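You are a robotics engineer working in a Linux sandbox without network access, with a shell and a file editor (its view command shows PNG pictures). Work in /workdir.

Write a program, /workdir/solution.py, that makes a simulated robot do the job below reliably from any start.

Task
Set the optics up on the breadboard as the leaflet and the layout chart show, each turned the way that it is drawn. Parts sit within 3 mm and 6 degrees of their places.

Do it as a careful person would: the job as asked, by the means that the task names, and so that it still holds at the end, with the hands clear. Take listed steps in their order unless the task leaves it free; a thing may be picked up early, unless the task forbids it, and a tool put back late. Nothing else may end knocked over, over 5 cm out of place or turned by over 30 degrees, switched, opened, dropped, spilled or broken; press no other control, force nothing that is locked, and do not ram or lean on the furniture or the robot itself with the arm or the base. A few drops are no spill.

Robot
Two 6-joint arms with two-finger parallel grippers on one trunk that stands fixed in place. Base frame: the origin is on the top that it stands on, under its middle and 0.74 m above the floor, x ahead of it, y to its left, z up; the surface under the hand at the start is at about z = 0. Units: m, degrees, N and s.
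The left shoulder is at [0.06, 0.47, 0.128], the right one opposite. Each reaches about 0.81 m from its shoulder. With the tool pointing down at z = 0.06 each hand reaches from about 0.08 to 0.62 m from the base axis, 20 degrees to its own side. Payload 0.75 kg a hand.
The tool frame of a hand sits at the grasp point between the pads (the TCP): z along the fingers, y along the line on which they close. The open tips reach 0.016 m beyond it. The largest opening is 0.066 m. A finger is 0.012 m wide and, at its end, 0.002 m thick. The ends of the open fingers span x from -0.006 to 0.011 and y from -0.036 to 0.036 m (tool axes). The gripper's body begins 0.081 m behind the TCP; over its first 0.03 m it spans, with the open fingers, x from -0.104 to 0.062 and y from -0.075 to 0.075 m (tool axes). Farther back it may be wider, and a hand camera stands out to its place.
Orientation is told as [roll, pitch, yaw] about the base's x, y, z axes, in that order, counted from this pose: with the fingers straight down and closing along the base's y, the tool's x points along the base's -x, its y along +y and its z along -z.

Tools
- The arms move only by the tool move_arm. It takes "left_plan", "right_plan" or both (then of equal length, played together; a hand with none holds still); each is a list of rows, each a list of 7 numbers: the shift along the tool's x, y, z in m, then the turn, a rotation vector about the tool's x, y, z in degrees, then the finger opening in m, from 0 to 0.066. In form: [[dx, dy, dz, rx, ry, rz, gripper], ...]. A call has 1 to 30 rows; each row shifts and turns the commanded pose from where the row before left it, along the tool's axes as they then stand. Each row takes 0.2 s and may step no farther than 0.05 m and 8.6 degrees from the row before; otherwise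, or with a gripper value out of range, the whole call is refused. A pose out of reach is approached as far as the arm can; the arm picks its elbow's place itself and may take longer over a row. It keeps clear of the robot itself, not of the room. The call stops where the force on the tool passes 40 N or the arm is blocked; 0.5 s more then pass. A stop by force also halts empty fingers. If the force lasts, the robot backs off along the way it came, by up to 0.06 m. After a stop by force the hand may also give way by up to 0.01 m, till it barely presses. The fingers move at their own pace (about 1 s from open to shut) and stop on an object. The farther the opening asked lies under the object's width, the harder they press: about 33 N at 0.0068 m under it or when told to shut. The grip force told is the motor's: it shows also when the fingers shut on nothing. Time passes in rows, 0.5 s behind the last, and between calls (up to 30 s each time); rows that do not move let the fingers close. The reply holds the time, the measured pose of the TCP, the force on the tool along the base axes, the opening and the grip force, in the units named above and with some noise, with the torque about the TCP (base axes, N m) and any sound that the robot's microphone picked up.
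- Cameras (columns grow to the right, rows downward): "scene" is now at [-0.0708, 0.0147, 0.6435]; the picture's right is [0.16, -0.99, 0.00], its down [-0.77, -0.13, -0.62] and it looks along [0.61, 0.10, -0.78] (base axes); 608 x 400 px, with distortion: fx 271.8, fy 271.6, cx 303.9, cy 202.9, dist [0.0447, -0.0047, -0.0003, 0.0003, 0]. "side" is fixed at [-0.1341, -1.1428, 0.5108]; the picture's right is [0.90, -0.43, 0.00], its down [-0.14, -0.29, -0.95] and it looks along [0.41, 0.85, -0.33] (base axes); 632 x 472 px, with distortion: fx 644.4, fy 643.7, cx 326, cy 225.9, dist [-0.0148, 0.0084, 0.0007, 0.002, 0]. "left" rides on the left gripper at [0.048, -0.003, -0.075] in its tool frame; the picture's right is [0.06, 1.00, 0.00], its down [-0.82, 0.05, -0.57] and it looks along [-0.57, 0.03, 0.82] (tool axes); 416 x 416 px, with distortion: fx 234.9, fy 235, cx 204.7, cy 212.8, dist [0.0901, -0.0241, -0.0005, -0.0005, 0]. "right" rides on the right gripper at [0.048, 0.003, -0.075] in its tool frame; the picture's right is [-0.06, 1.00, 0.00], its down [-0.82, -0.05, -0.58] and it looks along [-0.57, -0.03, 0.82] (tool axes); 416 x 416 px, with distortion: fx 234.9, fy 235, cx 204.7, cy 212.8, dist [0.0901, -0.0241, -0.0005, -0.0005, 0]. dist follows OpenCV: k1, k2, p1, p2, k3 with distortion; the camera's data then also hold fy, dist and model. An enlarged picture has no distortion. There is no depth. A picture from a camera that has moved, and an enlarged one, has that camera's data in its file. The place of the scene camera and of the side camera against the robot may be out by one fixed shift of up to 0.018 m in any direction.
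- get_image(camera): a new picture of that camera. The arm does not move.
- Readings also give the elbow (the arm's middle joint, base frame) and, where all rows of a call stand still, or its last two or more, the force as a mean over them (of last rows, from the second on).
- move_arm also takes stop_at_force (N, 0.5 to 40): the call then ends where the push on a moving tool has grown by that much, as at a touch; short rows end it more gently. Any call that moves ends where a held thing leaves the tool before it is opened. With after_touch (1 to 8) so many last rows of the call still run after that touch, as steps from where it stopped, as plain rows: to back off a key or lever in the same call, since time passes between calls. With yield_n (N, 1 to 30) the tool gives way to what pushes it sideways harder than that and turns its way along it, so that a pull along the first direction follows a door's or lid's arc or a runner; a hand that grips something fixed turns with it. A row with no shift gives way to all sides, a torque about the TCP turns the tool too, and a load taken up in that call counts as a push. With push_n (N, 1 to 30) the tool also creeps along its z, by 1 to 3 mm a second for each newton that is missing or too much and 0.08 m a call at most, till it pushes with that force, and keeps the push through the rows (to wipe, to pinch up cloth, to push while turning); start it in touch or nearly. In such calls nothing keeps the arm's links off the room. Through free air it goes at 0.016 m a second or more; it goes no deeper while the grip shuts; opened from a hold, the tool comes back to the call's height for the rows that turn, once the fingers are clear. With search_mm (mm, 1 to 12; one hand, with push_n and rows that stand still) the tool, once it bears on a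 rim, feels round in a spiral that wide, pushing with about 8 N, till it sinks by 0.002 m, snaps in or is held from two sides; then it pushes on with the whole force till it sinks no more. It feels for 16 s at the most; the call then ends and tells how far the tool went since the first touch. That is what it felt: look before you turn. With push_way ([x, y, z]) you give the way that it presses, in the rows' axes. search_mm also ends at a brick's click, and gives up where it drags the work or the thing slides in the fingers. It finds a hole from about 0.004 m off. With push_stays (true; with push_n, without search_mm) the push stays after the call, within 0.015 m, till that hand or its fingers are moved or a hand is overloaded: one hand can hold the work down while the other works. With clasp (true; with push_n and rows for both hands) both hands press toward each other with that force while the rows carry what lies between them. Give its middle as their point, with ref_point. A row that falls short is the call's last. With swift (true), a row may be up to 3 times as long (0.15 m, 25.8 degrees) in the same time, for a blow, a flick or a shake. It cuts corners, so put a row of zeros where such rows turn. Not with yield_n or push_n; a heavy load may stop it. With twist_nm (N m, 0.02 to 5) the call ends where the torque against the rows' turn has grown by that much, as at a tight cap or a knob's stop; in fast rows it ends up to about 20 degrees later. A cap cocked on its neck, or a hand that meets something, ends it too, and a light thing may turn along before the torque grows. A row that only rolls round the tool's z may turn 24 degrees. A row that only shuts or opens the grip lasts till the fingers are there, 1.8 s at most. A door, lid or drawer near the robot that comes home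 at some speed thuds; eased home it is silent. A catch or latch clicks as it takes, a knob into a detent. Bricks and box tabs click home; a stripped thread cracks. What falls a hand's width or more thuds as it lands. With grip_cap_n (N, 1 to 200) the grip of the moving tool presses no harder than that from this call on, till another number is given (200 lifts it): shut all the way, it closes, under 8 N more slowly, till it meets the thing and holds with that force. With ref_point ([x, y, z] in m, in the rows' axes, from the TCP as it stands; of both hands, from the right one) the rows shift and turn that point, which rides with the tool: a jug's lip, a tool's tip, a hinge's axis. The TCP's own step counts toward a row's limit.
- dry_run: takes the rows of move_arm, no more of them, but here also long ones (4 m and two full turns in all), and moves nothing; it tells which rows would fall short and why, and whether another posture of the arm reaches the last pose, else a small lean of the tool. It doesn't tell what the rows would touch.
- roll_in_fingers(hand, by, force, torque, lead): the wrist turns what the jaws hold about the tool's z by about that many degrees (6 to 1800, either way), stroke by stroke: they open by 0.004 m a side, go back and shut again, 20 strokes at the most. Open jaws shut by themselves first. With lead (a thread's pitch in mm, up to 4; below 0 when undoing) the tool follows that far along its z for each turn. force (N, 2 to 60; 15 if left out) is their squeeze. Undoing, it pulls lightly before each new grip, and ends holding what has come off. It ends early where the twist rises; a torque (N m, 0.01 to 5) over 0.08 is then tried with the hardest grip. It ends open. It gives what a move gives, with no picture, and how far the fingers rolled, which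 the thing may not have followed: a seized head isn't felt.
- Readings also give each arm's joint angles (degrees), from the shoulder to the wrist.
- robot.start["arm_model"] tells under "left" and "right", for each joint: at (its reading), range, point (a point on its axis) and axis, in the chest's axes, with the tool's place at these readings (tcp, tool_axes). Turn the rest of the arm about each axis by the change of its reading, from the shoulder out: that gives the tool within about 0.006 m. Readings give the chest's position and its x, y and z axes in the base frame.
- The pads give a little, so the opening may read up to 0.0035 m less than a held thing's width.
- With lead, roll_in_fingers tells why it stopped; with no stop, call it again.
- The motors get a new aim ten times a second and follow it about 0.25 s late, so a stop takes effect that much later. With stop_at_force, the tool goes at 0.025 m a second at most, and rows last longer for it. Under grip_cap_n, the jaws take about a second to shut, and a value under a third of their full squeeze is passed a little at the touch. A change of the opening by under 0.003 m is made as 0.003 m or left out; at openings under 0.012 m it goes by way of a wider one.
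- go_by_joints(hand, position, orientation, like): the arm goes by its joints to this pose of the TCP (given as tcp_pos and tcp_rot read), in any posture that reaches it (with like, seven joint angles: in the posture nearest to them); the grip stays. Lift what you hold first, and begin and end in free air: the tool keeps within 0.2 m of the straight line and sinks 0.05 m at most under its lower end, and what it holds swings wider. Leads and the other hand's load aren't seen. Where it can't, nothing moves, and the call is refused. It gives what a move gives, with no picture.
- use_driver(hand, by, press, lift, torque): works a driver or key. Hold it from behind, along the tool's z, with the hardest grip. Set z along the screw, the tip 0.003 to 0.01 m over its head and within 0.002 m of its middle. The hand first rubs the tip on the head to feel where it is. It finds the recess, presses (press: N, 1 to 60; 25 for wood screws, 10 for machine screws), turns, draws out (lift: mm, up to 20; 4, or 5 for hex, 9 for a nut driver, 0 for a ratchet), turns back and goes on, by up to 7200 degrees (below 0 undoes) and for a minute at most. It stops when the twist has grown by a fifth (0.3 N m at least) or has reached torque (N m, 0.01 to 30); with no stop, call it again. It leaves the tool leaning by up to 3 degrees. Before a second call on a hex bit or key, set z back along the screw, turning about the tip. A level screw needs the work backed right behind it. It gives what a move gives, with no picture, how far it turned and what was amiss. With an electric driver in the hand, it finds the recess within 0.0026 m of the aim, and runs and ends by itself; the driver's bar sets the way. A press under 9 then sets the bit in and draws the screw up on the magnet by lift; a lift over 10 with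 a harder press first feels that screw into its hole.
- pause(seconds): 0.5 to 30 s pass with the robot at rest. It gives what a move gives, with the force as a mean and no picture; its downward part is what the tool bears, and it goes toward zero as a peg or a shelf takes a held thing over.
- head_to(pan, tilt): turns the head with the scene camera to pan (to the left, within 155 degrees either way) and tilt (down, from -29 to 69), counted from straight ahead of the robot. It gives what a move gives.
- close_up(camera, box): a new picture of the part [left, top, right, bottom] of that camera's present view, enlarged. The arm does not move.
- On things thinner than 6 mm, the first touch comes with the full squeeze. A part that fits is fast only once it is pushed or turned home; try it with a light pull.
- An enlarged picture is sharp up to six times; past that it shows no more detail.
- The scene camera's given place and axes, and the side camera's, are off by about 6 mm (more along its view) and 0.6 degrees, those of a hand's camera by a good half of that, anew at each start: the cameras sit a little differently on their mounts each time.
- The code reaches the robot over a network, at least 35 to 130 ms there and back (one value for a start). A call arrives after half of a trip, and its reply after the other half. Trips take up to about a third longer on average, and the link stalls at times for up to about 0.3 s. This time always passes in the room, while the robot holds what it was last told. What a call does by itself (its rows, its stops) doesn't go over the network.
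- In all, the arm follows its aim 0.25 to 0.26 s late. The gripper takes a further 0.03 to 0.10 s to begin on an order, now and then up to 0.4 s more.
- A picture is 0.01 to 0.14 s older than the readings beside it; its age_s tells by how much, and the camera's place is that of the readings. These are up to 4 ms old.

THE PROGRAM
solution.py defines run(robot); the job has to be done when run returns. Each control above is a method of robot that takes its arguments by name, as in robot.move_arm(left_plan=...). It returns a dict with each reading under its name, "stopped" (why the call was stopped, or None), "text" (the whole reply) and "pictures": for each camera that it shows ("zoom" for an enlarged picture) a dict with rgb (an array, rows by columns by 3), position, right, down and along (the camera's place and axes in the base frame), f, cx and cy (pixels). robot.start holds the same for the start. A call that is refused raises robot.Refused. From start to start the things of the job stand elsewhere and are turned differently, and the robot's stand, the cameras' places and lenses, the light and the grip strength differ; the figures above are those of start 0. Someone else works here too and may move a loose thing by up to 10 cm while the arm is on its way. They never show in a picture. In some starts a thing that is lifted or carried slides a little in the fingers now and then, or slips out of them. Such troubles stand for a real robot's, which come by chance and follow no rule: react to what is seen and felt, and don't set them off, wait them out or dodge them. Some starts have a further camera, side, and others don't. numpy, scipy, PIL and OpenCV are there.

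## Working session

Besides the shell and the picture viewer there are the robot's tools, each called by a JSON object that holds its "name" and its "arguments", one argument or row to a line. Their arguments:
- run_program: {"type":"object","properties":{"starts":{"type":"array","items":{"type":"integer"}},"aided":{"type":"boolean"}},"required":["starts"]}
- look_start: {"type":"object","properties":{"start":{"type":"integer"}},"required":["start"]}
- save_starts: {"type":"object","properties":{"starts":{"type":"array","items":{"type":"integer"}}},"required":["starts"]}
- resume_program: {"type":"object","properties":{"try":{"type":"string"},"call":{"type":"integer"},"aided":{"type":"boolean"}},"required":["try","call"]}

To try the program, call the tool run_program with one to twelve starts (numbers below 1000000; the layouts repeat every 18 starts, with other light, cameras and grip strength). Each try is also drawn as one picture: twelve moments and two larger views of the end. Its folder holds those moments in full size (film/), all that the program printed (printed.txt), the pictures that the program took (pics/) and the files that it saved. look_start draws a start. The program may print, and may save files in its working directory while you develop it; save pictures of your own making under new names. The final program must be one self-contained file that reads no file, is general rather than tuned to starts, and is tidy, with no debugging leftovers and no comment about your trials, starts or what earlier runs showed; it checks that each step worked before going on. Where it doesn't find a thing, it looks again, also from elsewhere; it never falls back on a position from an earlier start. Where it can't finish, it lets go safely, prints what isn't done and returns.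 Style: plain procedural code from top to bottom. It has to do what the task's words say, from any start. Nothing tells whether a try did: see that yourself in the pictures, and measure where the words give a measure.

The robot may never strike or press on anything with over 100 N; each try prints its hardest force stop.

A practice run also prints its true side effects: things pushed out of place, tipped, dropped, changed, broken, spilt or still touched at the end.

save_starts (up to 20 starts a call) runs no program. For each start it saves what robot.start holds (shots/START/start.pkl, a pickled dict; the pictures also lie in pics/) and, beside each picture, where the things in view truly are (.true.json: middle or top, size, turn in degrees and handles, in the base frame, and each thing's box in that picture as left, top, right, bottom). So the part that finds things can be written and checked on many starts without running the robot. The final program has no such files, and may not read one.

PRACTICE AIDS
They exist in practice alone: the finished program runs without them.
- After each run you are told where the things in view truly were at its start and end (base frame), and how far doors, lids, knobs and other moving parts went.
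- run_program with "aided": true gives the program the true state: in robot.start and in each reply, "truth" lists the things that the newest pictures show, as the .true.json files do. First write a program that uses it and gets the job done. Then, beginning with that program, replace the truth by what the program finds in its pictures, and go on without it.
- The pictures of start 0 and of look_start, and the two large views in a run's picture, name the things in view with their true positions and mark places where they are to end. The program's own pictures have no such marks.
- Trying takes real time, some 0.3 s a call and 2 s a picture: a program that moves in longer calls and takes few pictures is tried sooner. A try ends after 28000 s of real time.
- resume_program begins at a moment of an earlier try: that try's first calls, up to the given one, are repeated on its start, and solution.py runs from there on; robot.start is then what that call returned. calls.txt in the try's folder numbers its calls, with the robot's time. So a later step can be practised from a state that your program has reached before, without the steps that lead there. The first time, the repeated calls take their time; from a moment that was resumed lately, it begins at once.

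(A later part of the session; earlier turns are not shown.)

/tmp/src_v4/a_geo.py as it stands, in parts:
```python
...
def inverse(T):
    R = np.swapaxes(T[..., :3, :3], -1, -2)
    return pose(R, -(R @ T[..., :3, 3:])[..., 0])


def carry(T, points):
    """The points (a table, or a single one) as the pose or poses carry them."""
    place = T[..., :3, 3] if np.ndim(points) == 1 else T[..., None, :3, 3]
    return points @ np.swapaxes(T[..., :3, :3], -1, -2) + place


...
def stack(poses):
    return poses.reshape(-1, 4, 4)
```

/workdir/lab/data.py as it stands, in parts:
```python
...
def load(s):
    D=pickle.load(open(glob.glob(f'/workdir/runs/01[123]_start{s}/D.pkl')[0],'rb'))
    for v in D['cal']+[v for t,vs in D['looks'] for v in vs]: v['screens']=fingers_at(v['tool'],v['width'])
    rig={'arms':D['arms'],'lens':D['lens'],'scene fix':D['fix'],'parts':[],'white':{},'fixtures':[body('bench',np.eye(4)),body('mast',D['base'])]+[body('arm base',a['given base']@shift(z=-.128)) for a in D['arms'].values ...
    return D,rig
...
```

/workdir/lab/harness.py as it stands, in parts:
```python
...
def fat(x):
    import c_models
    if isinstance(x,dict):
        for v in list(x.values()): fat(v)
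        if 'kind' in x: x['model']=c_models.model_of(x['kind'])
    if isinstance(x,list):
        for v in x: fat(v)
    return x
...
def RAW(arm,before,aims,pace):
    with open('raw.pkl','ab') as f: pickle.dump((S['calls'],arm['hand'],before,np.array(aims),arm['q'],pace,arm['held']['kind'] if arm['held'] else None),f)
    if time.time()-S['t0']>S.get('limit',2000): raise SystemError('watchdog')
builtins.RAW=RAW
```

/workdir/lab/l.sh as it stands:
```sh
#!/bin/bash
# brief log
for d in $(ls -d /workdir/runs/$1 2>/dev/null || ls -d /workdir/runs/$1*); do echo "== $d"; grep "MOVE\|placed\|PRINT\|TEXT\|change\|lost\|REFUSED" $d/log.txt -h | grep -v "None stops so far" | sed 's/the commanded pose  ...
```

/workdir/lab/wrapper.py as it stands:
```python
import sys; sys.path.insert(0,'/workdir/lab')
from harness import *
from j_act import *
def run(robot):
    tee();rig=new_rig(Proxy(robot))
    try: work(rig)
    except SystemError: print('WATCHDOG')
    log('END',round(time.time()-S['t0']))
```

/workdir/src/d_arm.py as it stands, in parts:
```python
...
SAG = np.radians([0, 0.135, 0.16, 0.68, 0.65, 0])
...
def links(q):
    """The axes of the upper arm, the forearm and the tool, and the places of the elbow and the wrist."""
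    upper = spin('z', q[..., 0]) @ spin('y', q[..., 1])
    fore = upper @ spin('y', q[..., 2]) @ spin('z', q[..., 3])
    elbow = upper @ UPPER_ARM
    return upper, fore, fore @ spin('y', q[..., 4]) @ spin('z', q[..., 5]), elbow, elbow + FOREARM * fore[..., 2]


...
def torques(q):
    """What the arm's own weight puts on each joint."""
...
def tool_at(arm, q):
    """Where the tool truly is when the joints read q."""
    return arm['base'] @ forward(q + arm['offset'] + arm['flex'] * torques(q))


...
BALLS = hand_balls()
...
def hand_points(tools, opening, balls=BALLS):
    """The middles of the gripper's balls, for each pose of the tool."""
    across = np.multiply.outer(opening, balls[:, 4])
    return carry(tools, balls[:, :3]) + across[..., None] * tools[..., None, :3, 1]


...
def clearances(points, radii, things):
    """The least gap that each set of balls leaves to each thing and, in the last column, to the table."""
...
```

```bash
cd /workdir; cat > lab/easel.py <<'E'
import sys,glob,cv2,numpy as np
# shift of the two easels between the first and the last whole scene picture / film frame
for d in sorted(sum([glob.glob(f'/workdir/runs/{r}*') for r in sys.argv[1:]],[])):
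    fs=sorted(glob.glob(d+'/film/*.png'))
    if not fs: continue
    ims=[cv2.imread(f,0) for f in fs]; last=ims[-1]; h,w=last.shape
    out=[]
    for k in (1,2,3,5):
        a=ims[k]
        p=cv2.goodFeaturesToTrack(last,400,0.02,4,mask=np.pad(np.ones((h//4,w),np.uint8),((0,h-h//4),(0,0))))
        q,st,err=cv2.calcOpticalFlowPyrLK(last,a,p,None,winSize=(15,15),maxLevel=2)
        ok=(st[:,0]>0)&(err[:,0]<10); m=(q-p)[:,0]; L=p[:,0,0]<w/2
        out.append(' '.join(f"{np.percentile(np.linalg.norm(m[ok&s],axis=1),60):.1f}" if (ok&s).sum()>8 else ' - ' for s in (L,~L)))
    print(d[-13:],' | '.join(out))
E
python lab/easel.py 031 030 029; ls runs/031_start110; ls runs/031_start110/pics | head -3;  ls runs/031_start110/film
```

```text
s/029_start11 0.2 0.2 | 0.1 0.2 | 0.2 0.2 | 0.1 0.3
s/029_start13 0.2 1.1 | 0.2 1.0 | 0.2 0.9 | 0.2 1.0
ns/029_start2 0.2 0.2 | 0.1 0.2 | 0.1 0.2 | 0.1 0.2
ns/029_start8 0.2 0.3 | 0.2 0.3 | 0.2 0.3 | 0.2 0.3
s/030_start14 0.2 0.2 | 0.2 0.2 | 0.2 0.2 | 0.2 0.2
s/030_start15 0.1 0.2 | 0.1 0.2 | 0.1 0.2 | 0.2 0.2
s/030_start16 0.3 0.3 | 0.5 0.3 | 0.4  -  | 0.4 0.2
s/030_start17 0.2 0.2 | 0.2 0.2 | 0.1 0.7 | 0.2 0.2
ns/030_start8 0.2 0.2 | 0.2 0.3 | 0.1 0.2 | 0.2 0.3
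/031_start108 0.2 0.3 | 0.1 0.3 | 0.1 0.3 | 0.1 0.3
/031_start109 0.2 0.2 | 0.1 0.2 | 0.1 0.2 | 0.1 0.2
/031_start110 0.4 0.2 | 0.2 0.3 | 0.1 0.2 | 0.1 0.3
/031_start114 0.2 0.5 | 0.2 0.5 | 0.2 0.8 | 0.2 0.5
/031_start116 0.2 0.3 | 0.3 0.3 | 0.2 0.3 | 0.2 0.3
/031_start124 0.6 0.3 | 1.0 0.3 | 0.3 0.3 | 0.9 0.3
calls.txt
film
film.png
pics
printed.txt
solution.py
000_left.json
000_left.png
000_right.json
00_0s.png
01_34s.png
02_73s.png
03_143s.png
04_249s.png
05_347s.png
06_478s.png
07_678s.png
08_909s.png
09_1126s.png
10_1320s.png
11_1487s.png
```

```bash
cd /workdir; sed -i 's/for k in (1,2,3,5)/for k in range(1,11)/' lab/easel.py; python lab/easel.py 029_start13 031_start124 031_start114 030_start16; ls runs/029_start13/film; grep -n "easel" src/[b-c]*.py -A4 | head -30; sed -n 1,12p runs/029_start13/calls.txt | cut -c1-200; bash lab/l.sh 029_start13
```

```text
s/029_start13 0.2 1.1 | 0.2 1.0 | 0.2 0.9 | 0.2 1.1 | 0.2 1.0 | 0.2 1.0 | 0.3 1.1 | 0.2 0.2 | 0.2 0.3 | 0.2 0.2
s/030_start16 0.3 0.3 | 0.5 0.3 | 0.4  -  | 0.4 0.3 | 0.4 0.2 | 0.4 0.3 | 0.5 0.3 | 0.3 0.3 | 0.1 0.3 | 0.1 0.3
/031_start114 0.2 0.5 | 0.2 0.5 | 0.2 0.8 | 0.2 0.5 | 0.2 0.5 | 0.2 0.5 | 0.3 0.4 | 0.2 0.3 | 0.2 0.3 | 0.2 0.3
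/031_start124 0.6 0.3 | 1.0 0.3 | 0.3 0.3 | 0.6 0.3 | 0.9 0.3 | 0.8 0.3 | 0.9 0.3 | 0.1 0.3 | 0.1 0.3 | 0.1 0.3
00_0s.png
01_36s.png
02_97s.png
03_161s.png
04_235s.png
05_325s.png
06_516s.png
07_711s.png
08_918s.png
09_1083s.png
10_1352s.png
11_1504s.png
src/c_models.py:117:    if kind == 'easel':
src/c_models.py-118-        corners = [(x, y, z) for x, z in ((0, 0), (160, 265), (193, 0)) for y in (-210, 210)]
src/c_models.py-119-        return build([solid(corners, 'white')], 0.006)
src/c_models.py-120-    if kind == 'arm base':
src/c_models.py-121-        return build([rod('z', (0, 0, 6), 216, 12, 'black'), rod('z', (0, 0, 90), 128, 180, 'black'),
1 1.1 s go_by_joints
2 5.0 s move_arm
3 5.9 s go_by_joints
4 7.9 s move_arm
5 9.0 s head_to
6 9.1 s get_image
7 12.4 s close_up
8 12.4 s close_up
9 12.5 s close_up
10 12.7 s close_up
11 12.8 s close_up
12 12.9 s close_up
== /workdir/runs/029_start13
[144 252s] iris right 2.6/1 w37 30>30 to [100. -40. 20.] => [ 0.3 -0.1 -0.1 -0.2 0.1 -0.4]
[192 278s] half-wave plate left 2.0/1 w37 0>0 to [100. 30. 20.]
[210 284s] TEXT move_arm stopped in row 5 (left hand): the held thing left the tool; 
[210 284s] PRINT Setback: the left arm stopped in row 5 (left hand): the held thing left the tool; 
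[211 285s] PRINT Setback: the half-wave plate has slipped out of the fingers.
[243 305s] half-wave plate left 2.0/1 w37 0>0 to [100. 30. 20.] => [ 0.3 -0.2 -0.1 -0. -0.2 0.3]
[283 328s] isolator left 3.6/1 w46 30>30 to [100. 100. 69.6] => [ 0.1 -0.1 -0. -0.4 -0.2 0.2]
[324 353s] fibre collimator right 5.0/2 w12 0>0 to [-112. -100. 20.]
[335 358s] TEXT move_arm stopped in row 1 (right hand): the held thing left the tool; 
[335 358s] PRINT Setback: the right arm stopped in row 1 (right hand): the held thing left the tool; 
[336 358s] PRINT Setback: the fibre collimator has slipped out of the fingers.
[371 424s] fibre collimator right 11.9/3 w12 15>15 to [-238.7 -394.6 17. ] up0.00 => [-3.5 -1. 0.3 -0.1 0.8 0. ]
[406 467s] fibre collimator right 5.8/2 w12 45>45 to [-112. -100. 20.] => [-0.3 -0.2 0.6 -0. -0.1 -0.3]
[449 489s] fibre collimator left 2.0/1 w34 0>0 to [100. 170. 20.] => [ 0. -0.2 0. -0.1 -0. -0.3]
[496 510s] lens left 2.1/1 w37 0>0 to [ 0. -100. 20.] => [-0.3 0.4 0.1 0.2 0.1 0.2]
[539 533s] photodiode left 4.0/1 w30 15>15 to [ 52. -100. 20.] => [-0.1 -0.3 0.5 0. 0.1 0.1]
[580 552s] change quarter-wave plate 0.08
[580 615s] mirror right 8.3/2 w40 38>47 to [ 171.1 -463.8 14.5] up-0.15
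[595 630s] TEXT move_arm stopped in row 11 (right hand): the held thing left the tool; 
[595 630s] PRINT Setback: the right arm stopped in row 11 (right hand): the held thing left the tool; 
[596 631s] PRINT Setback: the mirror has slipped out of the fingers.
[631 731s] mirror right 3.8/1 w38 54>45 to [ 100. -170. 20.] => [-0.6 0.2 0.2 0. 0.1 0.2]
[674 775s] mirror left 8.2/2 w40 21>9 to [-256.2 61.1 14.5] up-0.15 => [ 0.4 1.4 -1.6 -0. 0.5 -1.2]
[707 818s] mirror right 4.6/1 w38 39>60 to [ -55. -170. 20.] => [ 0.3 0. 0.4 0.1 0.1 -0.4]
[750 844s] quarter-wave plate left 2.9/1 w37 15>15 to [-55. 75. 20.] => [-0.6 -0.1 -0.5 0. 0. -0.5]
[790 865s] filter left 3.3/1 w16 30>30 to [-55. 125. 64.8] => [-1. -0. -0.8 0.1 0.2 -0.3]
[862 908s] mirror left 10.2/2 w12 6>6 to [140.2 531.9 14.5] up-0.15 => [-0.6 -1.7 1.1 -1.4 0.2 -1.6]
[894 943s] mirror left 4.2/1 w38 54>45 to [-55. 175. 20.] => [-0.1 -0. -0.1 -0.2 0.1 -0.5]
[979 985s] vapour cell right 2.7/1 w25 15>15 to [-55. -8. 68.7] => [-0.5 1.2 -0.1 -0.1 0.1 0.2]
[1018 1004s] beam dump right 2.0/1 w31 0>0 to [-112. -100. 20.]
[1021 1005s] PRINT Setback: the beam dump has moved.
[1028 1009s] beam dump right 2.0/1 w31 1>0 to [-112. -100. 20.]
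[1031 1011s] PRINT Setback: the beam dump has moved.
[1038 1014s] beam dump right 2.0/1 w31 0>0 to [-112. -100. 20.] => [-0.2 -0.3 0.9 0.1 -0.2 0.2]
[1078 1036s] splitter cube left 2.0/1 w30 1>0 to [ -55. -100. 67.7] => [ 0.2 0.4 -0.3 -0. -0.1 0. ]
[1143 1064s] shield left 2.0/1 w41 1>0 to [-55. -8. 67.8] => [ 0.5 -0. 0.4 0. 0.2 -0.4]
[1184 1083s] PRINT All parts are set up as the chart shows.
```

```bash
cd /workdir/lab; cat > e2.py <<'E'
import sys,glob,pickle
from harness import *
from j_act import *
d=glob.glob(f'/workdir/runs/{sys.argv[1]}')[0]
rig=fat(pickle.load(open(sorted(glob.glob(d+'/snap*.pkl'))[0],'rb')))
E=[t for t in rig['fixtures'] if t['kind']=='easel']
base=rig['fixtures'][1]['T']
for e in E:
    T=inverse(base)@e['T'];print(carry(T,np.array([.0965,0,.133]))*1e3,np.degrees(np.arctan2(T[1,0],T[0,0]))-90,e['share'])
f=open(d+'/raw.pkl','rb');rows=[]
while True:
    try: c,hand,before,aims,q,pace,held=pickle.load(f)
    except EOFError: break
    arm=rig['arms'][hand];P=np.r_[[before[1]],aims];P=P+SAG*torques(P);P[0]=before[0];P[-1]=q
    Q=np.concatenate([np.linspace(a,b,12) for a,b in zip(P,P[1:])])
    pts=hand_points(tool_at(arm,Q),.05)
    r=clearances(pts,BALLS[:,3],E)[:,:2].min(1)
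    _,_,_,elbow,wrist=links(Q+arm['offset'])
    fa=carry(arm['base'],np.stack([wrist+s*(elbow-wrist) for s in (0,.2,.4,.6)],1));r2=clearances(fa,.04,E)[:,:2].min(1)
    if min(r.min(),r2.min())<.012:
        k=r.argmin();i=min(range(len(BALLS)),key=lambda i:clearances(pts[k:k+1,i:i+1],BALLS[i,3],E)[0,:2].min())
        print(c,hand,held,round(r.min()*1e3,1),BALLS[i,:4]*1e3,round(r2.min()*1e3,1))
E
python e2.py 029_start13; python e2.py 030_start16; grep -n "" ../runs/029_start13/calls.txt | awk '$2>700 && $2<925' | sed -n '1p;$p'
```

```text
[568.  330.8 133. ] -89.68199807146998 0.7504762637285957
[ 571.8 -123.5  133. ] -89.49226095546199 0.6795149553538565
[ 616.  -130.6  133. ] -87.87362936496065 0.7036382798851419
[607.5 349.  133. ] -89.91328095864559 0.6864106187525806
689 left None 9.0 [-1.1 -0.9 15.5  0.9] 60.0
690 left None 8.5 [-1.1 -0.9 15.5  0.9] 60.0
691 left mirror 8.5 [-1.1 -0.9 15.5  0.9] 60.0
553:553 704.5 s move_arm
682:682 923.9 s move_arm
```

```bash
cd /workdir; cp lab/wrapper.py solution.py; sed -i "s/S.get('limit',2000)/S.get('limit',9000)/" lab/harness.py; df -h /workdir | tail -1; du -sh runs
```

```text
/dev/vda        252G   13G   70G  15% /
9.0G	runs
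```

{"name": "run_program", "arguments": {
  "starts": [201,202,203,205,207,208,209,210]
}}

```text
start 201: the program ran to its end; ended at 1431 s after 1045 calls; force stops 0; side effects: none; picture: runs/032_start201/film.png
truly, at the start (base frame, m): fibre collimator middle [0.353, -0.313, 0.047], turned -17.0 degrees; half-wave plate middle [0.392, 0.218, 0.053], turned 159.0 degrees; brass iris middle [0.262, -0.152, 0.057], turned 48.0 degrees; silver mirror middle [0.36, 0.107, 0.029], turned -27.0 degrees; silver mirror middle [0.448, -0.034, 0.029], turned 56.0 degrees; silver mirror middle [0.269, 0.126, 0.029], turned 3.0 degrees; quarter-wave plate middle [0.271, -0.052, 0.053], turned -124.0 degrees; focusing lens middle [0.274, 0.204, 0.053], turned -180.0 degrees; red photodiode middle [0.434, 0.441, 0.047], turned 149.0 degrees; beam dump middle [0.359, 0.018, 0.052], turned -168.0 degrees; optical isolator middle [0.468, -0.369, 0.013], turned 54.0 degrees; splitter cube middle [0.307, 0.559, 0.015], turned 24.0 degrees; vapour cell middle [0.125, -0.311, 0.014], turned -149.0 degrees; magnetic shield middle [0.168, 0.327, 0.017], turned 115.0 degrees; filter block middle [0.351, -0.475, 0.018], turned -7.0 degrees; layout chart middle [0.669, -0.175, 0.133], turned -90.0 degrees
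truly, at the end (base frame, m): fibre collimator middle [0.46, 0.219, 0.06], turned -1.0 degrees; half-wave plate middle [0.46, 0.08, 0.061], turned -179.0 degrees; brass iris middle [0.46, 0.01, 0.065], turned -1.0 degrees; silver mirror middle [0.3, -0.125, 0.062], turned 135.0 degrees; silver mirror middle [0.466, -0.125, 0.062], turned -134.0 degrees; silver mirror middle [0.305, 0.233, 0.062], turned 0.0 degrees; quarter-wave plate middle [0.305, 0.124, 0.061], turned 180.0 degrees; focusing lens middle [0.36, -0.05, 0.061], turned 91.0 degrees; red photodiode middle [0.411, -0.05, 0.067], turned -90.0 degrees; beam dump middle [0.25, -0.05, 0.06], turned 90.0 degrees; optical isolator middle [0.46, 0.15, 0.083], turned -90.0 degrees; splitter cube middle [0.305, -0.05, 0.083], turned 90.0 degrees; vapour cell middle [0.305, 0.042, 0.083], turned 91.0 degrees; magnetic shield middle [0.306, 0.042, 0.085], turned 90.0 degrees; filter block middle [0.305, 0.174, 0.083], turned 0.0 degrees; leaflet middle [0.614, 0.268, 0.133], turned -90.0 degrees
Setback: the shield is not where it was.
All parts are set up as the chart shows.

start 202: the program ran to its end; ended at 1585 s after 1141 calls; force stops 0; side effects: none; picture: runs/032_start202/film.png
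truly, at the start (base frame, m): fibre collimator middle [0.521, -0.33, 0.039], turned 83.0 degrees; half-wave plate middle [0.206, 0.331, 0.041], turned -63.0 degrees; brass iris middle [0.452, -0.378, 0.045], turned 113.0 degrees; silver mirror middle [0.379, 0.136, 0.029], turned -58.0 degrees; silver mirror middle [0.328, -0.195, 0.038], turned -170.0 degrees; silver mirror middle [0.469, 0.427, 0.019], turned -102.0 degrees; quarter-wave plate middle [0.372, -0.389, 0.041], turned -52.0 degrees; focusing lens middle [0.374, 0.042, 0.053], turned 165.0 degrees; red photodiode middle [0.273, 0.449, 0.047], turned 94.0 degrees; beam dump middle [0.44, -0.458, 0.039], turned -112.0 degrees; optical isolator middle [0.056, -0.113, 0.013], turned -122.0 degrees; splitter cube middle [0.079, 0.128, 0.015], turned -169.0 degrees; vapour cell middle [0.232, -0.402, 0.014], turned 21.0 degrees; magnetic shield middle [0.371, 0.518, 0.017], turned -101.0 degrees; filter block middle [0.223, -0.313, 0.018], turned -60.0 degrees; leaflet middle [0.633, 0.308, 0.133], turned -92.0 degrees
truly, at the end (base frame, m): fibre collimator middle [0.46, 0.22, 0.06], turned 0.0 degrees; half-wave plate middle [0.46, 0.08, 0.061], turned -177.0 degrees; brass iris middle [0.46, 0.011, 0.065], turned -1.0 degrees; silver mirror middle [0.466, -0.125, 0.062], turned -135.0 degrees; silver mirror middle [0.305, 0.233, 0.062], turned 0.0 degrees; silver mirror middle [0.299, -0.126, 0.062], turned 135.0 degrees; quarter-wave plate middle [0.305, 0.124, 0.061], turned 178.0 degrees; focusing lens middle [0.36, -0.05, 0.061], turned 91.0 degrees; red photodiode middle [0.411, -0.05, 0.067], turned -90.0 degrees; beam dump middle [0.249, -0.05, 0.06], turned 91.0 degrees; optical isolator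 middle [0.46, 0.15, 0.083], turned -90.0 degrees; splitter cube middle [0.305, -0.05, 0.083], turned -90.0 degrees; vapour cell middle [0.305, 0.042, 0.083], turned -90.0 degrees; magnetic shield middle [0.304, 0.043, 0.085], turned 90.0 degrees; filter block middle [0.305, 0.174, 0.083], turned 0.0 degrees; leaflet middle [0.633, 0.308, 0.133], turned -92.0 degrees
All parts are set up as the chart shows.

start 203: the program ran to its end; ended at 1408 s after 1037 calls; force stops 0; side effects: none; picture: runs/032_start203/film.png
truly, at the start (base frame, m): fibre collimator middle [0.245, -0.104, 0.052], turned 54.0 degrees; half-wave plate middle [0.327, 0.251, 0.053], turned 165.0 degrees; brass iris middle [0.526, -0.148, 0.045], turned -40.0 degrees; silver mirror middle [0.508, -0.003, 0.026], turned 114.0 degrees; silver mirror middle [0.425, -0.125, 0.029], turned 169.0 degrees; silver mirror middle [0.188, 0.303, 0.016], turned -125.0 degrees; quarter-wave plate middle [0.199, -0.292, 0.041], turned 162.0 degrees; focusing lens middle [0.425, 0.478, 0.041], turned -128.0 degrees; red photodiode middle [0.376, 0.545, 0.047], turned 32.0 degrees; beam dump middle [0.518, -0.28, 0.039], turned 125.0 degrees; optical isolator middle [0.573, -0.473, 0.013], turned -8.0 degrees; splitter cube middle [0.203, 0.411, 0.015], turned 118.0 degrees; vapour cell middle [0.167, -0.343, 0.014], turned 174.0 degrees; magnetic shield middle [0.057, 0.297, 0.017], turned 21.0 degrees; filter block middle [0.279, -0.44, 0.018], turned 167.0 degrees; leaflet middle [0.618, 0.278, 0.133], turned -88.0 degrees
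truly, at the end (base frame, m): fibre collimator middle [0.46, 0.219, 0.06], turned -1.0 degrees; half-wave plate middle [0.46, 0.08, 0.061], turned 179.0 degrees; brass iris middle [0.46, 0.011, 0.065], turned 0.0 degrees; silver mirror middle [0.466, -0.126, 0.062], turned -135.0 degrees; silver mirror middle [0.305, 0.233, 0.062], turned 0.0 degrees; silver mirror middle [0.3, -0.126, 0.062], turned 135.0 degrees; quarter-wave plate middle [0.305, 0.124, 0.061], turned 0.0 degrees; focusing lens middle [0.36, -0.05, 0.061], turned -89.0 degrees; red photodiode middle [0.412, -0.05, 0.067], turned -90.0 degrees; beam dump middle [0.249, -0.05, 0.06], turned 90.0 degrees; optical isolator middle [0.46, 0.15, 0.083], turned -90.0 degrees; splitter cube middle [0.305, -0.05, 0.083], turned -90.0 degrees; vapour cell middle [0.305, 0.043, 0.083], turned 90.0 degrees; magnetic shield middle [0.306, 0.042, 0.085], turned -90.0 degrees; filter block middle [0.305, 0.174, 0.083], turned 0.0 degrees; leaflet middle [0.618, 0.278, 0.133], turned -88.0 degrees
All parts are set up as the chart shows.

start 205: the program ran to its end; ended at 1511 s after 1183 calls; force stops 0; side effects: none; picture: runs/032_start205/film.png
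truly, at the start (base frame, m): fibre collimator middle [0.185, -0.417, 0.039], turned -104.0 degrees; half-wave plate middle [0.207, 0.295, 0.041], turned 30.0 degrees; brass iris middle [0.538, -0.037, 0.045], turned 43.0 degrees; silver mirror middle [0.204, 0.437, 0.012], turned 7.0 degrees; silver mirror middle [0.247, -0.499, 0.019], turned -16.0 degrees; silver mirror middle [0.348, 0.062, 0.029], turned -15.0 degrees; quarter-wave plate middle [0.202, -0.142, 0.041], turned 119.0 degrees; focusing lens middle [0.383, 0.151, 0.053], turned -52.0 degrees; red photodiode middle [0.511, 0.08, 0.047], turned 86.0 degrees; beam dump middle [0.289, -0.381, 0.039], turned -97.0 degrees; optical isolator middle [0.102, -0.178, 0.013], turned 128.0 degrees; splitter cube middle [0.259, 0.534, 0.015], turned 38.0 degrees; vapour cell middle [0.128, -0.278, 0.014], turned -31.0 degrees; magnetic shield middle [0.484, 0.484, 0.017], turned 43.0 degrees; filter block middle [0.42, -0.37, 0.018], turned -41.0 degrees; leaflet middle [0.659, 0.283, 0.133], turned -90.0 degrees
truly, at the end (base frame, m): fibre collimator middle [0.46, 0.219, 0.06], turned 0.0 degrees; half-wave plate middle [0.46, 0.08, 0.061], turned 178.0 degrees; brass iris middle [0.46, 0.01, 0.065], turned 0.0 degrees; silver mirror middle [0.3, -0.126, 0.062], turned 135.0 degrees; silver mirror middle [0.466, -0.125, 0.062], turned -135.0 degrees; silver mirror middle [0.305, 0.233, 0.062], turned 0.0 degrees; quarter-wave plate middle [0.305, 0.124, 0.061], turned -179.0 degrees; focusing lens middle [0.36, -0.05, 0.061], turned -89.0 degrees; red photodiode middle [0.412, -0.05, 0.067], turned -90.0 degrees; beam dump middle [0.249, -0.05, 0.06], turned 90.0 degrees; optical isolator middle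 [0.46, 0.15, 0.083], turned -90.0 degrees; splitter cube middle [0.305, -0.05, 0.083], turned 90.0 degrees; vapour cell middle [0.305, 0.042, 0.083], turned 90.0 degrees; magnetic shield middle [0.305, 0.042, 0.085], turned 90.0 degrees; filter block middle [0.305, 0.174, 0.083], turned 180.0 degrees
Setback: the shield is not where it was.
All parts are set up as the chart shows.

start 207: the program ran to its end; ended at 1275 s after 1041 calls; force stops 0; side effects: none; picture: runs/032_start207/film.png
truly, at the start (base frame, m): fibre collimator middle [0.232, -0.017, 0.052], turned 53.0 degrees; half-wave plate middle [0.231, 0.24, 0.041], turned -95.0 degrees; brass iris middle [0.451, -0.285, 0.045], turned 42.0 degrees; silver mirror middle [0.357, 0.156, 0.026], turned -177.0 degrees; silver mirror middle [0.272, -0.279, 0.019], turned 86.0 degrees; silver mirror middle [0.233, 0.404, 0.019], turned -94.0 degrees; quarter-wave plate middle [0.191, -0.458, 0.041], turned -57.0 degrees; focusing lens middle [0.411, 0.436, 0.041], turned 131.0 degrees; red photodiode middle [0.52, 0.126, 0.047], turned -21.0 degrees; beam dump middle [0.395, -0.382, 0.047], turned 96.0 degrees; optical isolator middle [0.157, -0.287, 0.013], turned 42.0 degrees; splitter cube middle [0.169, 0.384, 0.015], turned 104.0 degrees; vapour cell middle [0.308, -0.521, 0.014], turned 85.0 degrees; magnetic shield middle [0.481, 0.36, 0.017], turned 7.0 degrees; filter block middle [0.524, -0.335, 0.018], turned -167.0 degrees; layout chart middle [0.669, -0.275, 0.133], turned -90.0 degrees
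truly, at the end (base frame, m): fibre collimator middle [0.46, 0.119, 0.06], turned 0.0 degrees; half-wave plate middle [0.46, -0.02, 0.061], turned 179.0 degrees; brass iris middle [0.46, -0.09, 0.065], turned 0.0 degrees; silver mirror middle [0.305, 0.132, 0.062], turned 0.0 degrees; silver mirror middle [0.465, -0.225, 0.062], turned -135.0 degrees; silver mirror middle [0.3, -0.226, 0.062], turned 135.0 degrees; quarter-wave plate middle [0.305, 0.024, 0.061], turned 180.0 degrees; focusing lens middle [0.36, -0.15, 0.061], turned 90.0 degrees; red photodiode middle [0.412, -0.15, 0.067], turned -90.0 degrees; beam dump middle [0.249, -0.15, 0.06], turned 90.0 degrees; optical isolator middle [0.46, 0.05, 0.083], turned -90.0 degrees; splitter cube middle [0.305, -0.15, 0.083], turned -90.0 degrees; vapour cell middle [0.305, -0.058, 0.083], turned 90.0 degrees; magnetic shield middle [0.305, -0.058, 0.085], turned -90.0 degrees; filter block middle [0.305, 0.074, 0.083], turned 180.0 degrees
Setback: the isolator has moved.
All parts are set up as the chart shows.

start 208: the program did not end by itself; ended at 981 s after 667 calls; force stops 0; side effects: none; picture: runs/032_start208/film.png
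truly, at the start (base frame, m): fibre collimator middle [0.373, -0.325, 0.039], turned 6.0 degrees; half-wave plate middle [0.183, 0.424, 0.049], turned 33.0 degrees; brass iris middle [0.162, 0.073, 0.057], turned 81.0 degrees; silver mirror middle [0.067, 0.2, 0.019], turned -3.0 degrees; silver mirror middle [0.255, -0.074, 0.029], turned -178.0 degrees; silver mirror middle [0.394, 0.448, 0.017], turned 2.0 degrees; quarter-wave plate middle [0.422, -0.037, 0.041], turned 34.0 degrees; focusing lens middle [0.091, 0.091, 0.041], turned 86.0 degrees; red photodiode middle [0.355, 0.548, 0.047], turned 69.0 degrees; beam dump middle [0.279, 0.094, 0.052], turned -93.0 degrees; optical isolator middle [0.193, -0.317, 0.013], turned -46.0 degrees; splitter cube middle [-0.019, 0.258, 0.015], turned 135.0 degrees; vapour cell middle [0.008, -0.262, 0.014], turned 100.0 degrees; magnetic shield middle [0.22, 0.573, 0.017], turned 66.0 degrees; filter block middle [0.23, -0.404, 0.018], turned 91.0 degrees; layout chart middle [0.561, -0.129, 0.133], turned -89.0 degrees
truly, at the end (base frame, m): fibre collimator middle [0.36, 0.269, 0.06], turned 0.0 degrees; half-wave plate middle [0.36, 0.13, 0.061], turned -178.0 degrees; brass iris middle [0.36, 0.06, 0.065], turned 0.0 degrees; silver mirror middle [-0.034, 0.195, 0.019], turned 60.0 degrees; silver mirror middle [0.365, -0.076, 0.062], turned -135.0 degrees; silver mirror middle [0.394, 0.448, 0.017], turned 2.0 degrees; quarter-wave plate middle [0.422, -0.037, 0.041], turned 34.0 degrees; focusing lens middle [0.26, 0.0, 0.061], turned 90.0 degrees; red photodiode middle [0.311, 0.0, 0.067], turned -90.0 degrees; beam dump middle [0.279, 0.094, 0.052], turned -93.0 degrees; optical isolator middle [0.36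, 0.2, 0.083], turned -90.0 degrees; splitter cube middle [-0.019, 0.258, 0.015], turned 135.0 degrees; vapour cell middle [0.008, -0.262, 0.014], turned 100.0 degrees; magnetic shield middle [0.22, 0.573, 0.017], turned 66.0 degrees; filter block middle [0.23, -0.404, 0.018], turned 91.0 degrees; leaflet middle [0.521, 0.362, 0.133], turned -81.0 degrees
Setback: the left arm fell short.

start 209: the program did not end by itself; ended at 92 s after 78 calls; force stops 0; side effects: none; picture: runs/032_start209/film.png
truly, at the start (base frame, m): fibre collimator middle [0.427, -0.028, 0.052], turned 84.0 degrees; half-wave plate middle [0.457, 0.262, 0.049], turned -166.0 degrees; brass iris middle [0.24, -0.122, 0.057], turned -166.0 degrees; silver mirror middle [0.38, 0.392, 0.019], turned 8.0 degrees; silver mirror middle [0.537, -0.153, 0.016], turned 163.0 degrees; silver mirror middle [0.362, 0.049, 0.029], turned 59.0 degrees; quarter-wave plate middle [0.382, -0.121, 0.053], turned 117.0 degrees; focusing lens middle [0.178, 0.329, 0.041], turned 23.0 degrees; red photodiode middle [0.517, 0.213, 0.047], turned 55.0 degrees; beam dump middle [0.537, -0.343, 0.039], turned 78.0 degrees; optical isolator middle [0.298, -0.503, 0.013], turned 164.0 degrees; splitter cube middle [0.474, 0.373, 0.015], turned -83.0 degrees; vapour cell middle [0.423, -0.474, 0.014], turned 8.0 degrees; magnetic shield middle [0.138, 0.138, 0.017], turned 81.0 degrees; filter block middle [0.524, -0.254, 0.018], turned 52.0 degrees; layout chart middle [0.671, -0.275, 0.133], turned -90.0 degrees
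truly, at the end (base frame, m): fibre collimator middle [0.427, -0.028, 0.052], turned 84.0 degrees; half-wave plate middle [0.457, 0.262, 0.049], turned -166.0 degrees; brass iris middle [0.24, -0.122, 0.057], turned -166.0 degrees; silver mirror middle [0.38, 0.392, 0.019], turned 8.0 degrees; silver mirror middle [0.537, -0.153, 0.016], turned 163.0 degrees; silver mirror middle [0.362, 0.049, 0.029], turned 59.0 degrees; quarter-wave plate middle [0.382, -0.121, 0.053], turned 117.0 degrees; focusing lens middle [0.178, 0.329, 0.041], turned 23.0 degrees; red photodiode middle [0.517, 0.213, 0.047], turned 55.0 degrees; beam dump middle [0.537, -0.343, 0.039], turned 78.0 degrees; optical isolator middle [0.298, -0.503, 0.013], turned 164.0 degrees; splitter cube middle [0.474, 0.373, 0.015], turned -83.0 degrees; vapour cell middle [0.423, -0.474, 0.014], turned 8.0 degrees; magnetic shield middle [0.138, 0.138, 0.017], turned 81.0 degrees; filter block middle [0.524, -0.254, 0.018], turned 52.0 degrees

start 210: the program ran to its end; ended at 1687 s after 1250 calls; force stops 0; side effects: none; picture: runs/032_start210/film.png
truly, at the start (base frame, m): fibre collimator middle [0.397, -0.186, 0.052], turned 105.0 degrees; half-wave plate middle [0.187, 0.061, 0.041], turned -18.0 degrees; brass iris middle [0.474, -0.458, 0.045], turned 20.0 degrees; silver mirror middle [0.484, 0.214, 0.026], turned 118.0 degrees; silver mirror middle [0.296, -0.301, 0.024], turned -136.0 degrees; silver mirror middle [0.26, 0.349, 0.024], turned 65.0 degrees; quarter-wave plate middle [0.347, -0.069, 0.053], turned 28.0 degrees; focusing lens middle [0.346, 0.12, 0.053], turned 131.0 degrees; red photodiode middle [0.383, 0.005, 0.025], turned 92.0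 degrees; beam dump middle [0.423, -0.038, 0.052], turned 83.0 degrees; optical isolator middle [0.128, -0.285, 0.013], turned 101.0 degrees; splitter cube middle [0.175, 0.276, 0.015], turned -117.0 degrees; vapour cell middle [0.211, -0.396, 0.014], turned -12.0 degrees; magnetic shield middle [0.093, 0.276, 0.017], turned -12.0 degrees; filter block middle [0.252, -0.475, 0.018], turned -46.0 degrees; layout chart middle [0.637, -0.221, 0.133], turned -96.0 degrees
truly, at the end (base frame, m): fibre collimator middle [0.46, 0.169, 0.06], turned 0.0 degrees; half-wave plate middle [0.46, 0.03, 0.061], turned 0.0 degrees; brass iris middle [0.46, -0.04, 0.065], turned 0.0 degrees; silver mirror middle [0.305, 0.183, 0.062], turned 0.0 degrees; silver mirror middle [0.466, -0.176, 0.062], turned -135.0 degrees; silver mirror middle [0.299, -0.176, 0.062], turned 135.0 degrees; quarter-wave plate middle [0.305, 0.074, 0.061], turned -1.0 degrees; focusing lens middle [0.36, -0.1, 0.061], turned 89.0 degrees; red photodiode middle [0.411, -0.1, 0.067], turned -90.0 degrees; beam dump middle [0.249, -0.1, 0.06], turned 90.0 degrees; optical isolator middle [0.46, 0.1, 0.083], turned -90.0 degrees; splitter cube middle [0.305, -0.1, 0.083], turned 90.0 degrees; vapour cell middle [0.305, -0.008, 0.083], turned -91.0 degrees; magnetic shield middle [0.305, -0.008, 0.085], turned 89.0 degrees; filter block middle [0.305, 0.124, 0.083], turned -180.0 degrees
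Setback: the isolator does not go in.
Setback: the fingers did not get to the mirror.
All parts are set up as the chart shows.
```

```bash
cd /workdir; cat src/g_find.py | sed -n 1,142p; grep -n "^def from_above" -A32 src/e_vision.py; cat lab/t1.py
```

```text
from f_calibrate import *


# ---------------------------------------------------------------------------------------- finding the parts

# Paints against the board's white labels: hue (degrees), saturation, brightness (logarithm), each with its
# spread, and how much a match tells.
PAINTS = {
    'red': (2, 4, 0.7, 0.12, -0.6, 0.35, 1), 'orange': (22, 3.5, 0.74, 0.1, -0.3, 0.3, 1),
    'brass': (38, 3.5, 0.55, 0.1, -0.55, 0.35, 1), 'yellow': (45, 3.5, 0.69, 0.11, -0.35, 0.35, 1),
    'green': (141, 12, 0.48, 0.13, -0.9, 0.35, 1), 'blue': (226, 5, 0.66, 0.09, -0.55, 0.3, 1),
    'purple': (267, 6, 0.5, 0.1, -0.65, 0.4, 1), 'brown': (18, 6, 0.46, 0.08, -0.95, 0.35, 1),
    'black': (0, 999, 0.15, 0.3, -2.7, 0.6, 0.5), 'white': (0, 999, 0.06, 0.08, -0.05, 0.17, 0.5),
    'grey': (0, 999, 0.06, 0.05, -0.95, 0.22, 0.5), 'steel': (0, 999, 0.1, 0.15, -0.85, 0.22, 0.25),
    'bright': (0, 999, 0.1, 0.3, -0.55, 0.35, 1.25),
}
SLANTS = 8
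TEMPLATE_WAYS = directions(300)


def white_level(views):
    """The colour that a camera gives to the board's white labels."""
    points = model_of('bench')['skin']['at'][model_of('bench')['skin']['paint'] == 'white']
    colours = np.concatenate([sample(view['rgb'], project(view, points)[None])[0][inside(view, project(view, points))]
                              for view in views]).astype(float)
    return np.median(colours[colours.sum(1) >= np.percentile(colours.sum(1), 60)], axis=0)


def hues(rgb, white):
    """Hue, saturation and the logarithm of brightness."""
    hsv = cv2.cvtColor(((rgb + 4.0) / (white + 4.0)).astype('f4'), cv2.COLOR_RGB2HSV)
    return hsv[..., 0], hsv[..., 1], np.log(hsv[..., 2])


def paint_match(colours, paint):
    """From 0 to 1: how much the colours look like the paint."""
    if paint not in PAINTS:
        return np.zeros(colours[0].shape, 'f4')
    hue, hue_spread, saturation, saturation_spread, brightness, brightness_spread, _ = PAINTS[paint]
    off = ((((colours[0] - hue + 180) % 360 - 180) / hue_spread) ** 2
           + ((colours[1] - saturation) / saturation_spread) ** 2
           + ((colours[2] - brightness) / brightness_spread) ** 2)
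    return 1 / (1 + (off / 5) ** 3)


def local_mean(image, sigma):
    small = cv2.resize(image, None, fx=0.25, fy=0.25, interpolation=cv2.INTER_AREA)
    return cv2.resize(cv2.GaussianBlur(small, (0, 0), sigma / 4), image.shape[::-1])


def silhouette(view, things, paint):
    """Where the view shows the pieces of the things that have this paint."""
    mask = np.zeros(view['rgb'].shape[:2], 'u1')
    for thing in things:
        for piece in thing['model']['pieces']:
            if piece['paint'] == paint:
                corners = project(view, carry(thing['T'], piece['points'])).round().clip(-9999, 9999).astype('i4')
                cv2.fillConvexPoly(mask, cv2.convexHull(corners), 1)
    return mask


def slant_of(normals):
    return np.round(np.arctan2(normals[..., 1], normals[..., 0]) / np.pi * SLANTS).astype(int) % SLANTS


def evidence(rig, view, known):
    """Maps of the edges of each slant, and of each paint, that the known things don't account for.

    The view has one pixel to the millimetre; the maps have half of that.
    """
    gx, gy = slopes(view)
    explained = np.zeros((SLANTS, *gx.shape[:2]), 'u1')
    for thing in known:
        uv, normal = edge_pixels(thing, visible_edges(thing, view, []), view)
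        explained[slant_of(normal), uv[:, 1].round().astype(int), uv[:, 0].round().astype(int)] = 1
    colours = hues(cv2.blur(view['rgb'], (2, 2)), rig['white'][view['camera']])
    square, paint_maps, blank = np.ones((3, 3)), [], ~view['covered']
    for paint in PAINTS:
        match = paint_match(colours, paint)
        if paint != 'steel':
            used = silhouette(view, known, paint)
            same = cv2.morphologyEx((match > 0.15).astype('u1'), cv2.MORPH_CLOSE, np.ones((5, 5))) & used
            blank |= cv2.erode(same, square) > 0
            match *= 1 - 0.8 * cv2.dilate(used, square)
        paint_maps.append(PAINTS[paint][-1] * (match - local_mean(match, 30) - 0.3 * (1 - match)))
    edge_maps = []
    for slant, angle in enumerate(np.arange(SLANTS) * np.pi / SLANTS):
        across, sure = edge_strength(gx, gy, float(np.cos(angle)), float(np.sin(angle)))
        ridge = across > 1.04 * cv2.blur(across, (5, 5))
        used = cv2.dilate(explained[[slant - 1, slant, (slant + 1) % SLANTS]].max(0), square)
        there = cv2.GaussianBlur(cv2.dilate(sure * ridge * (1 - used) * ~blank, square), (0, 0), 0.7)
        chance = local_mean(there, 8).clip(0.15, 0.65)
        edge_maps.append(0.5 * (there * np.log(0.7 / chance) + (1 - there) * (1 - used) * np.log(0.3 / (1 - chance))))
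    maps = np.stack([*edge_maps, *paint_maps, 0 * match]) * ~blank
    return dict(view, f=view['f'] / 2, c=view['c'] / 2, maps=(maps[:, ::2, ::2] * 100).astype('i1'))


@lru_cache(None)
def templates_of(kind):
    """For each direction of view: some edge points, mostly of the outline, and some painted points, with weights."""
    model, rows = model_of(kind), []
    edges, skin = model['edges'], model['skin']
    layer = np.array([SLANTS + [*PAINTS, paint].index(paint) for paint in skin['paint']])
    for way in TEMPLATE_WAYS:
        eye = model['centre'] + 0.6 * way
        k, facing = facing_edges(model, eye), skin['normal'] @ way
        j = np.flatnonzero(facing > 0.1)
        hidden = shadowed(model, np.r_[edges['at'][k] + edges['lift'][k], skin['at'][j] + MM * way], eye)
        k, j = k[~hidden[:len(k)]], j[~hidden[len(k):]]
        across, behind = np.cross(edges['way'][k], way), eye + 1.3 * (edges['at'][k] - eye)
        covered = [shadowed(model, behind + side * 0.002 * unit(across), eye) for side in (1, -1)]
        span = np.cumsum(edges['weight'][k] * length(across) * np.where(covered[0] & covered[1], 0.3, 1))
        area = np.cumsum(skin['weight'] * facing[j])
        k = k[np.searchsorted(span, (np.arange(56) + 0.5) / 56 * span[-1])]
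        j = j[np.searchsorted(area, (np.arange(28) + 0.5) / 28 * area[-1])]
        rows.append((edges['at'][k], edges['way'][k], span[-1] / 56, skin['at'][j], layer[j], area[-1] / 28))
    return [np.array(column) for column in zip(*rows)]


def scan(chart, kind, poses, reach):
    """Slides each pose level over the evidence, by up to so many cells. Returns the best scores and their poses."""
    centre, M = model_of(kind)['centre'], inverse(chart['T']) @ poses
    way = ((inverse(M)[:, :3, 3] - centre) @ TEMPLATE_WAYS.T).argmax(1)
    edge_at, edge_way, edge_weight, skin_at, layer, skin_weight = [column[way] for column in templates_of(kind)]
    uv, normal = edge_normals(chart, carry(M, edge_at), edge_way @ np.swapaxes(M[:, :3, :3], 1, 2))
    uv = np.concatenate([uv, pixels(chart, carry(M, skin_at))], 1).round().astype(int) - reach
    layer, side, split = np.c_[slant_of(normal), layer], 2 * reach + 1, normal.shape[1]
    windows = np.lib.stride_tricks.sliding_window_view(chart['maps'], (side, side), (1, 2))
    u, v = uv[..., 0].clip(0, windows.shape[2] - 1), uv[..., 1].clip(0, windows.shape[1] - 1)
    scores, slides = np.zeros(len(poses)), np.zeros((len(poses), 2))
    for i in range(len(poses)):
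        values = windows[layer[i], v[i], u[i]]
        total = (values[:split].sum(0, dtype='i2') * np.float32(edge_weight[i])
                 + values[split:].sum(0, dtype='i2') * np.float32(skin_weight[i] / 6))
        best = total.argmax()
        scores[i], slides[i] = total.flat[best] / 100, (best % side - reach, best // side - reach)
    middles = carry(poses, centre)
    rays = np.c_[(project(chart, middles) + slides - chart['c']) / chart['f'], np.ones(len(poses))]
    rays = rays @ chart['T'][:3, :3].T
    moved = eye_of(chart) + rays * ((middles - eye_of(chart)) / rays)[:, 2:]
    return scores, shift(*(moved - middles).T) @ poses

107:def from_above(views, low, high, scale):
108-    """The views redrawn as a map of the table between two corners, with so many pixels to the metre."""
109-    eye = eye_of(views[0])
110-    corner, size = (eye[:2] - high)[::-1] * scale, ((np.array(high) - low)[::-1] * scale).astype(int)
111-    return redraw(views, np.array([[0, -1, 0], [-1, 0, 0], [0, 0, -1.0]]), scale * eye[2], corner, size)
112-
113-
114-def cut_out(view, point, radius, scale):
115-    """The surroundings of a point in a view, redrawn with so many pixels to the metre."""
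116-    way, half = point - eye_of(view), int(radius * scale)
117-    return redraw([view], heading(way)[:3, :3], scale * length(way), (-half, -half), (2 * half, 2 * half))
118-
119-
120-# --------------------------------------------------------------------------------- fitting models to edges
121-
122-def facing_edges(model, eye):
123-    """The edge points that make an outline or a crease toward an eye in the model's frame."""
124-    edges = model['edges']
125-    rays = unit(eye - edges['at'])
126-    left, right = (edges['left'] * rays).sum(1), (edges['right'] * rays).sum(1)
127-    return np.flatnonzero((left * right < 0) | (edges['sharp'] & (left > 0.1) & (right > 0.1)))
128-
129-
130-def in_sight(view, points, things):
131-    """Which points the view shows, with the things and the robot's fingers in the way."""
132-    seen, eye = inside(view, project(view, points)), eye_of(view)
133-    rays = unit(points - eye)
134-    for thing in [*view['screens'], *things]:
135-        toward = middle_of(thing) - eye
136-        k = np.flatnonzero(seen & (toward @ toward - (rays @ toward) ** 2 < thing['model']['radius'] ** 2))
137-        if len(k):
138-            back = inverse(thing['T'])
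139-            seen[k] = ~shadowed(thing['model'], carry(back, points[k]), carry(back, eye))
import sys,pickle,time
from harness import *
import harness
harness.log=lambda *a:None
from j_act import *
import i_plan
rig=fat(pickle.load(open(sys.argv[1],'rb')))
lim=float(sys.argv[3]) if len(sys.argv)>3 else 0
def ag(rig,arm,tools,o):
    g=guard_room(joints_for(arm,tools),o).min();print('   agree?',arm['hand'],round(g*1e3,1));return g>lim
i_plan.robot_agrees=ag
part=[p for p in rig['parts'] if p['kind'].startswith(sys.argv[2])][0]
goal=[g for g in open_goals(rig) if g['kind']==part['kind']][0]
print(part['T'].round(3)*1e3)
tools,widths,gc=grasps_of(part['kind'])
c=reach_costs(rig,part['T'][None],tools)[0]+gc/2
print('finite',np.isfinite(c).sum(1));bl=crowding(rig,part,part['T'],tools,widths,c);print('finite',np.isfinite(c).sum(1))
for side,arm in enumerate(rig['arms'].values()):
  for j in np.argsort(c[side])[:25]:
    if np.isfinite(c[side,j]):
        t=part['T']@tools[j];q=joints_for(arm,t)
        print(arm['hand'],j,f'{c[side,j]:.1f} w{widths[j]*1e3:.0f}',carry(tools[j],FINGERTIP)*1e3,tools[j][:3,2].round(2)*100,'tilt',np.degrees(np.arccos(-t[2,2])).round(),'guard',(guard_room(q,widths[j]+.008)*1e3).round(),bl.get(j,{}).get('kind'))
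m=plan(rig,part,goal);print(m['cost'],m.get('moves'),m['blocker'] and m['blocker']['kind'])
```

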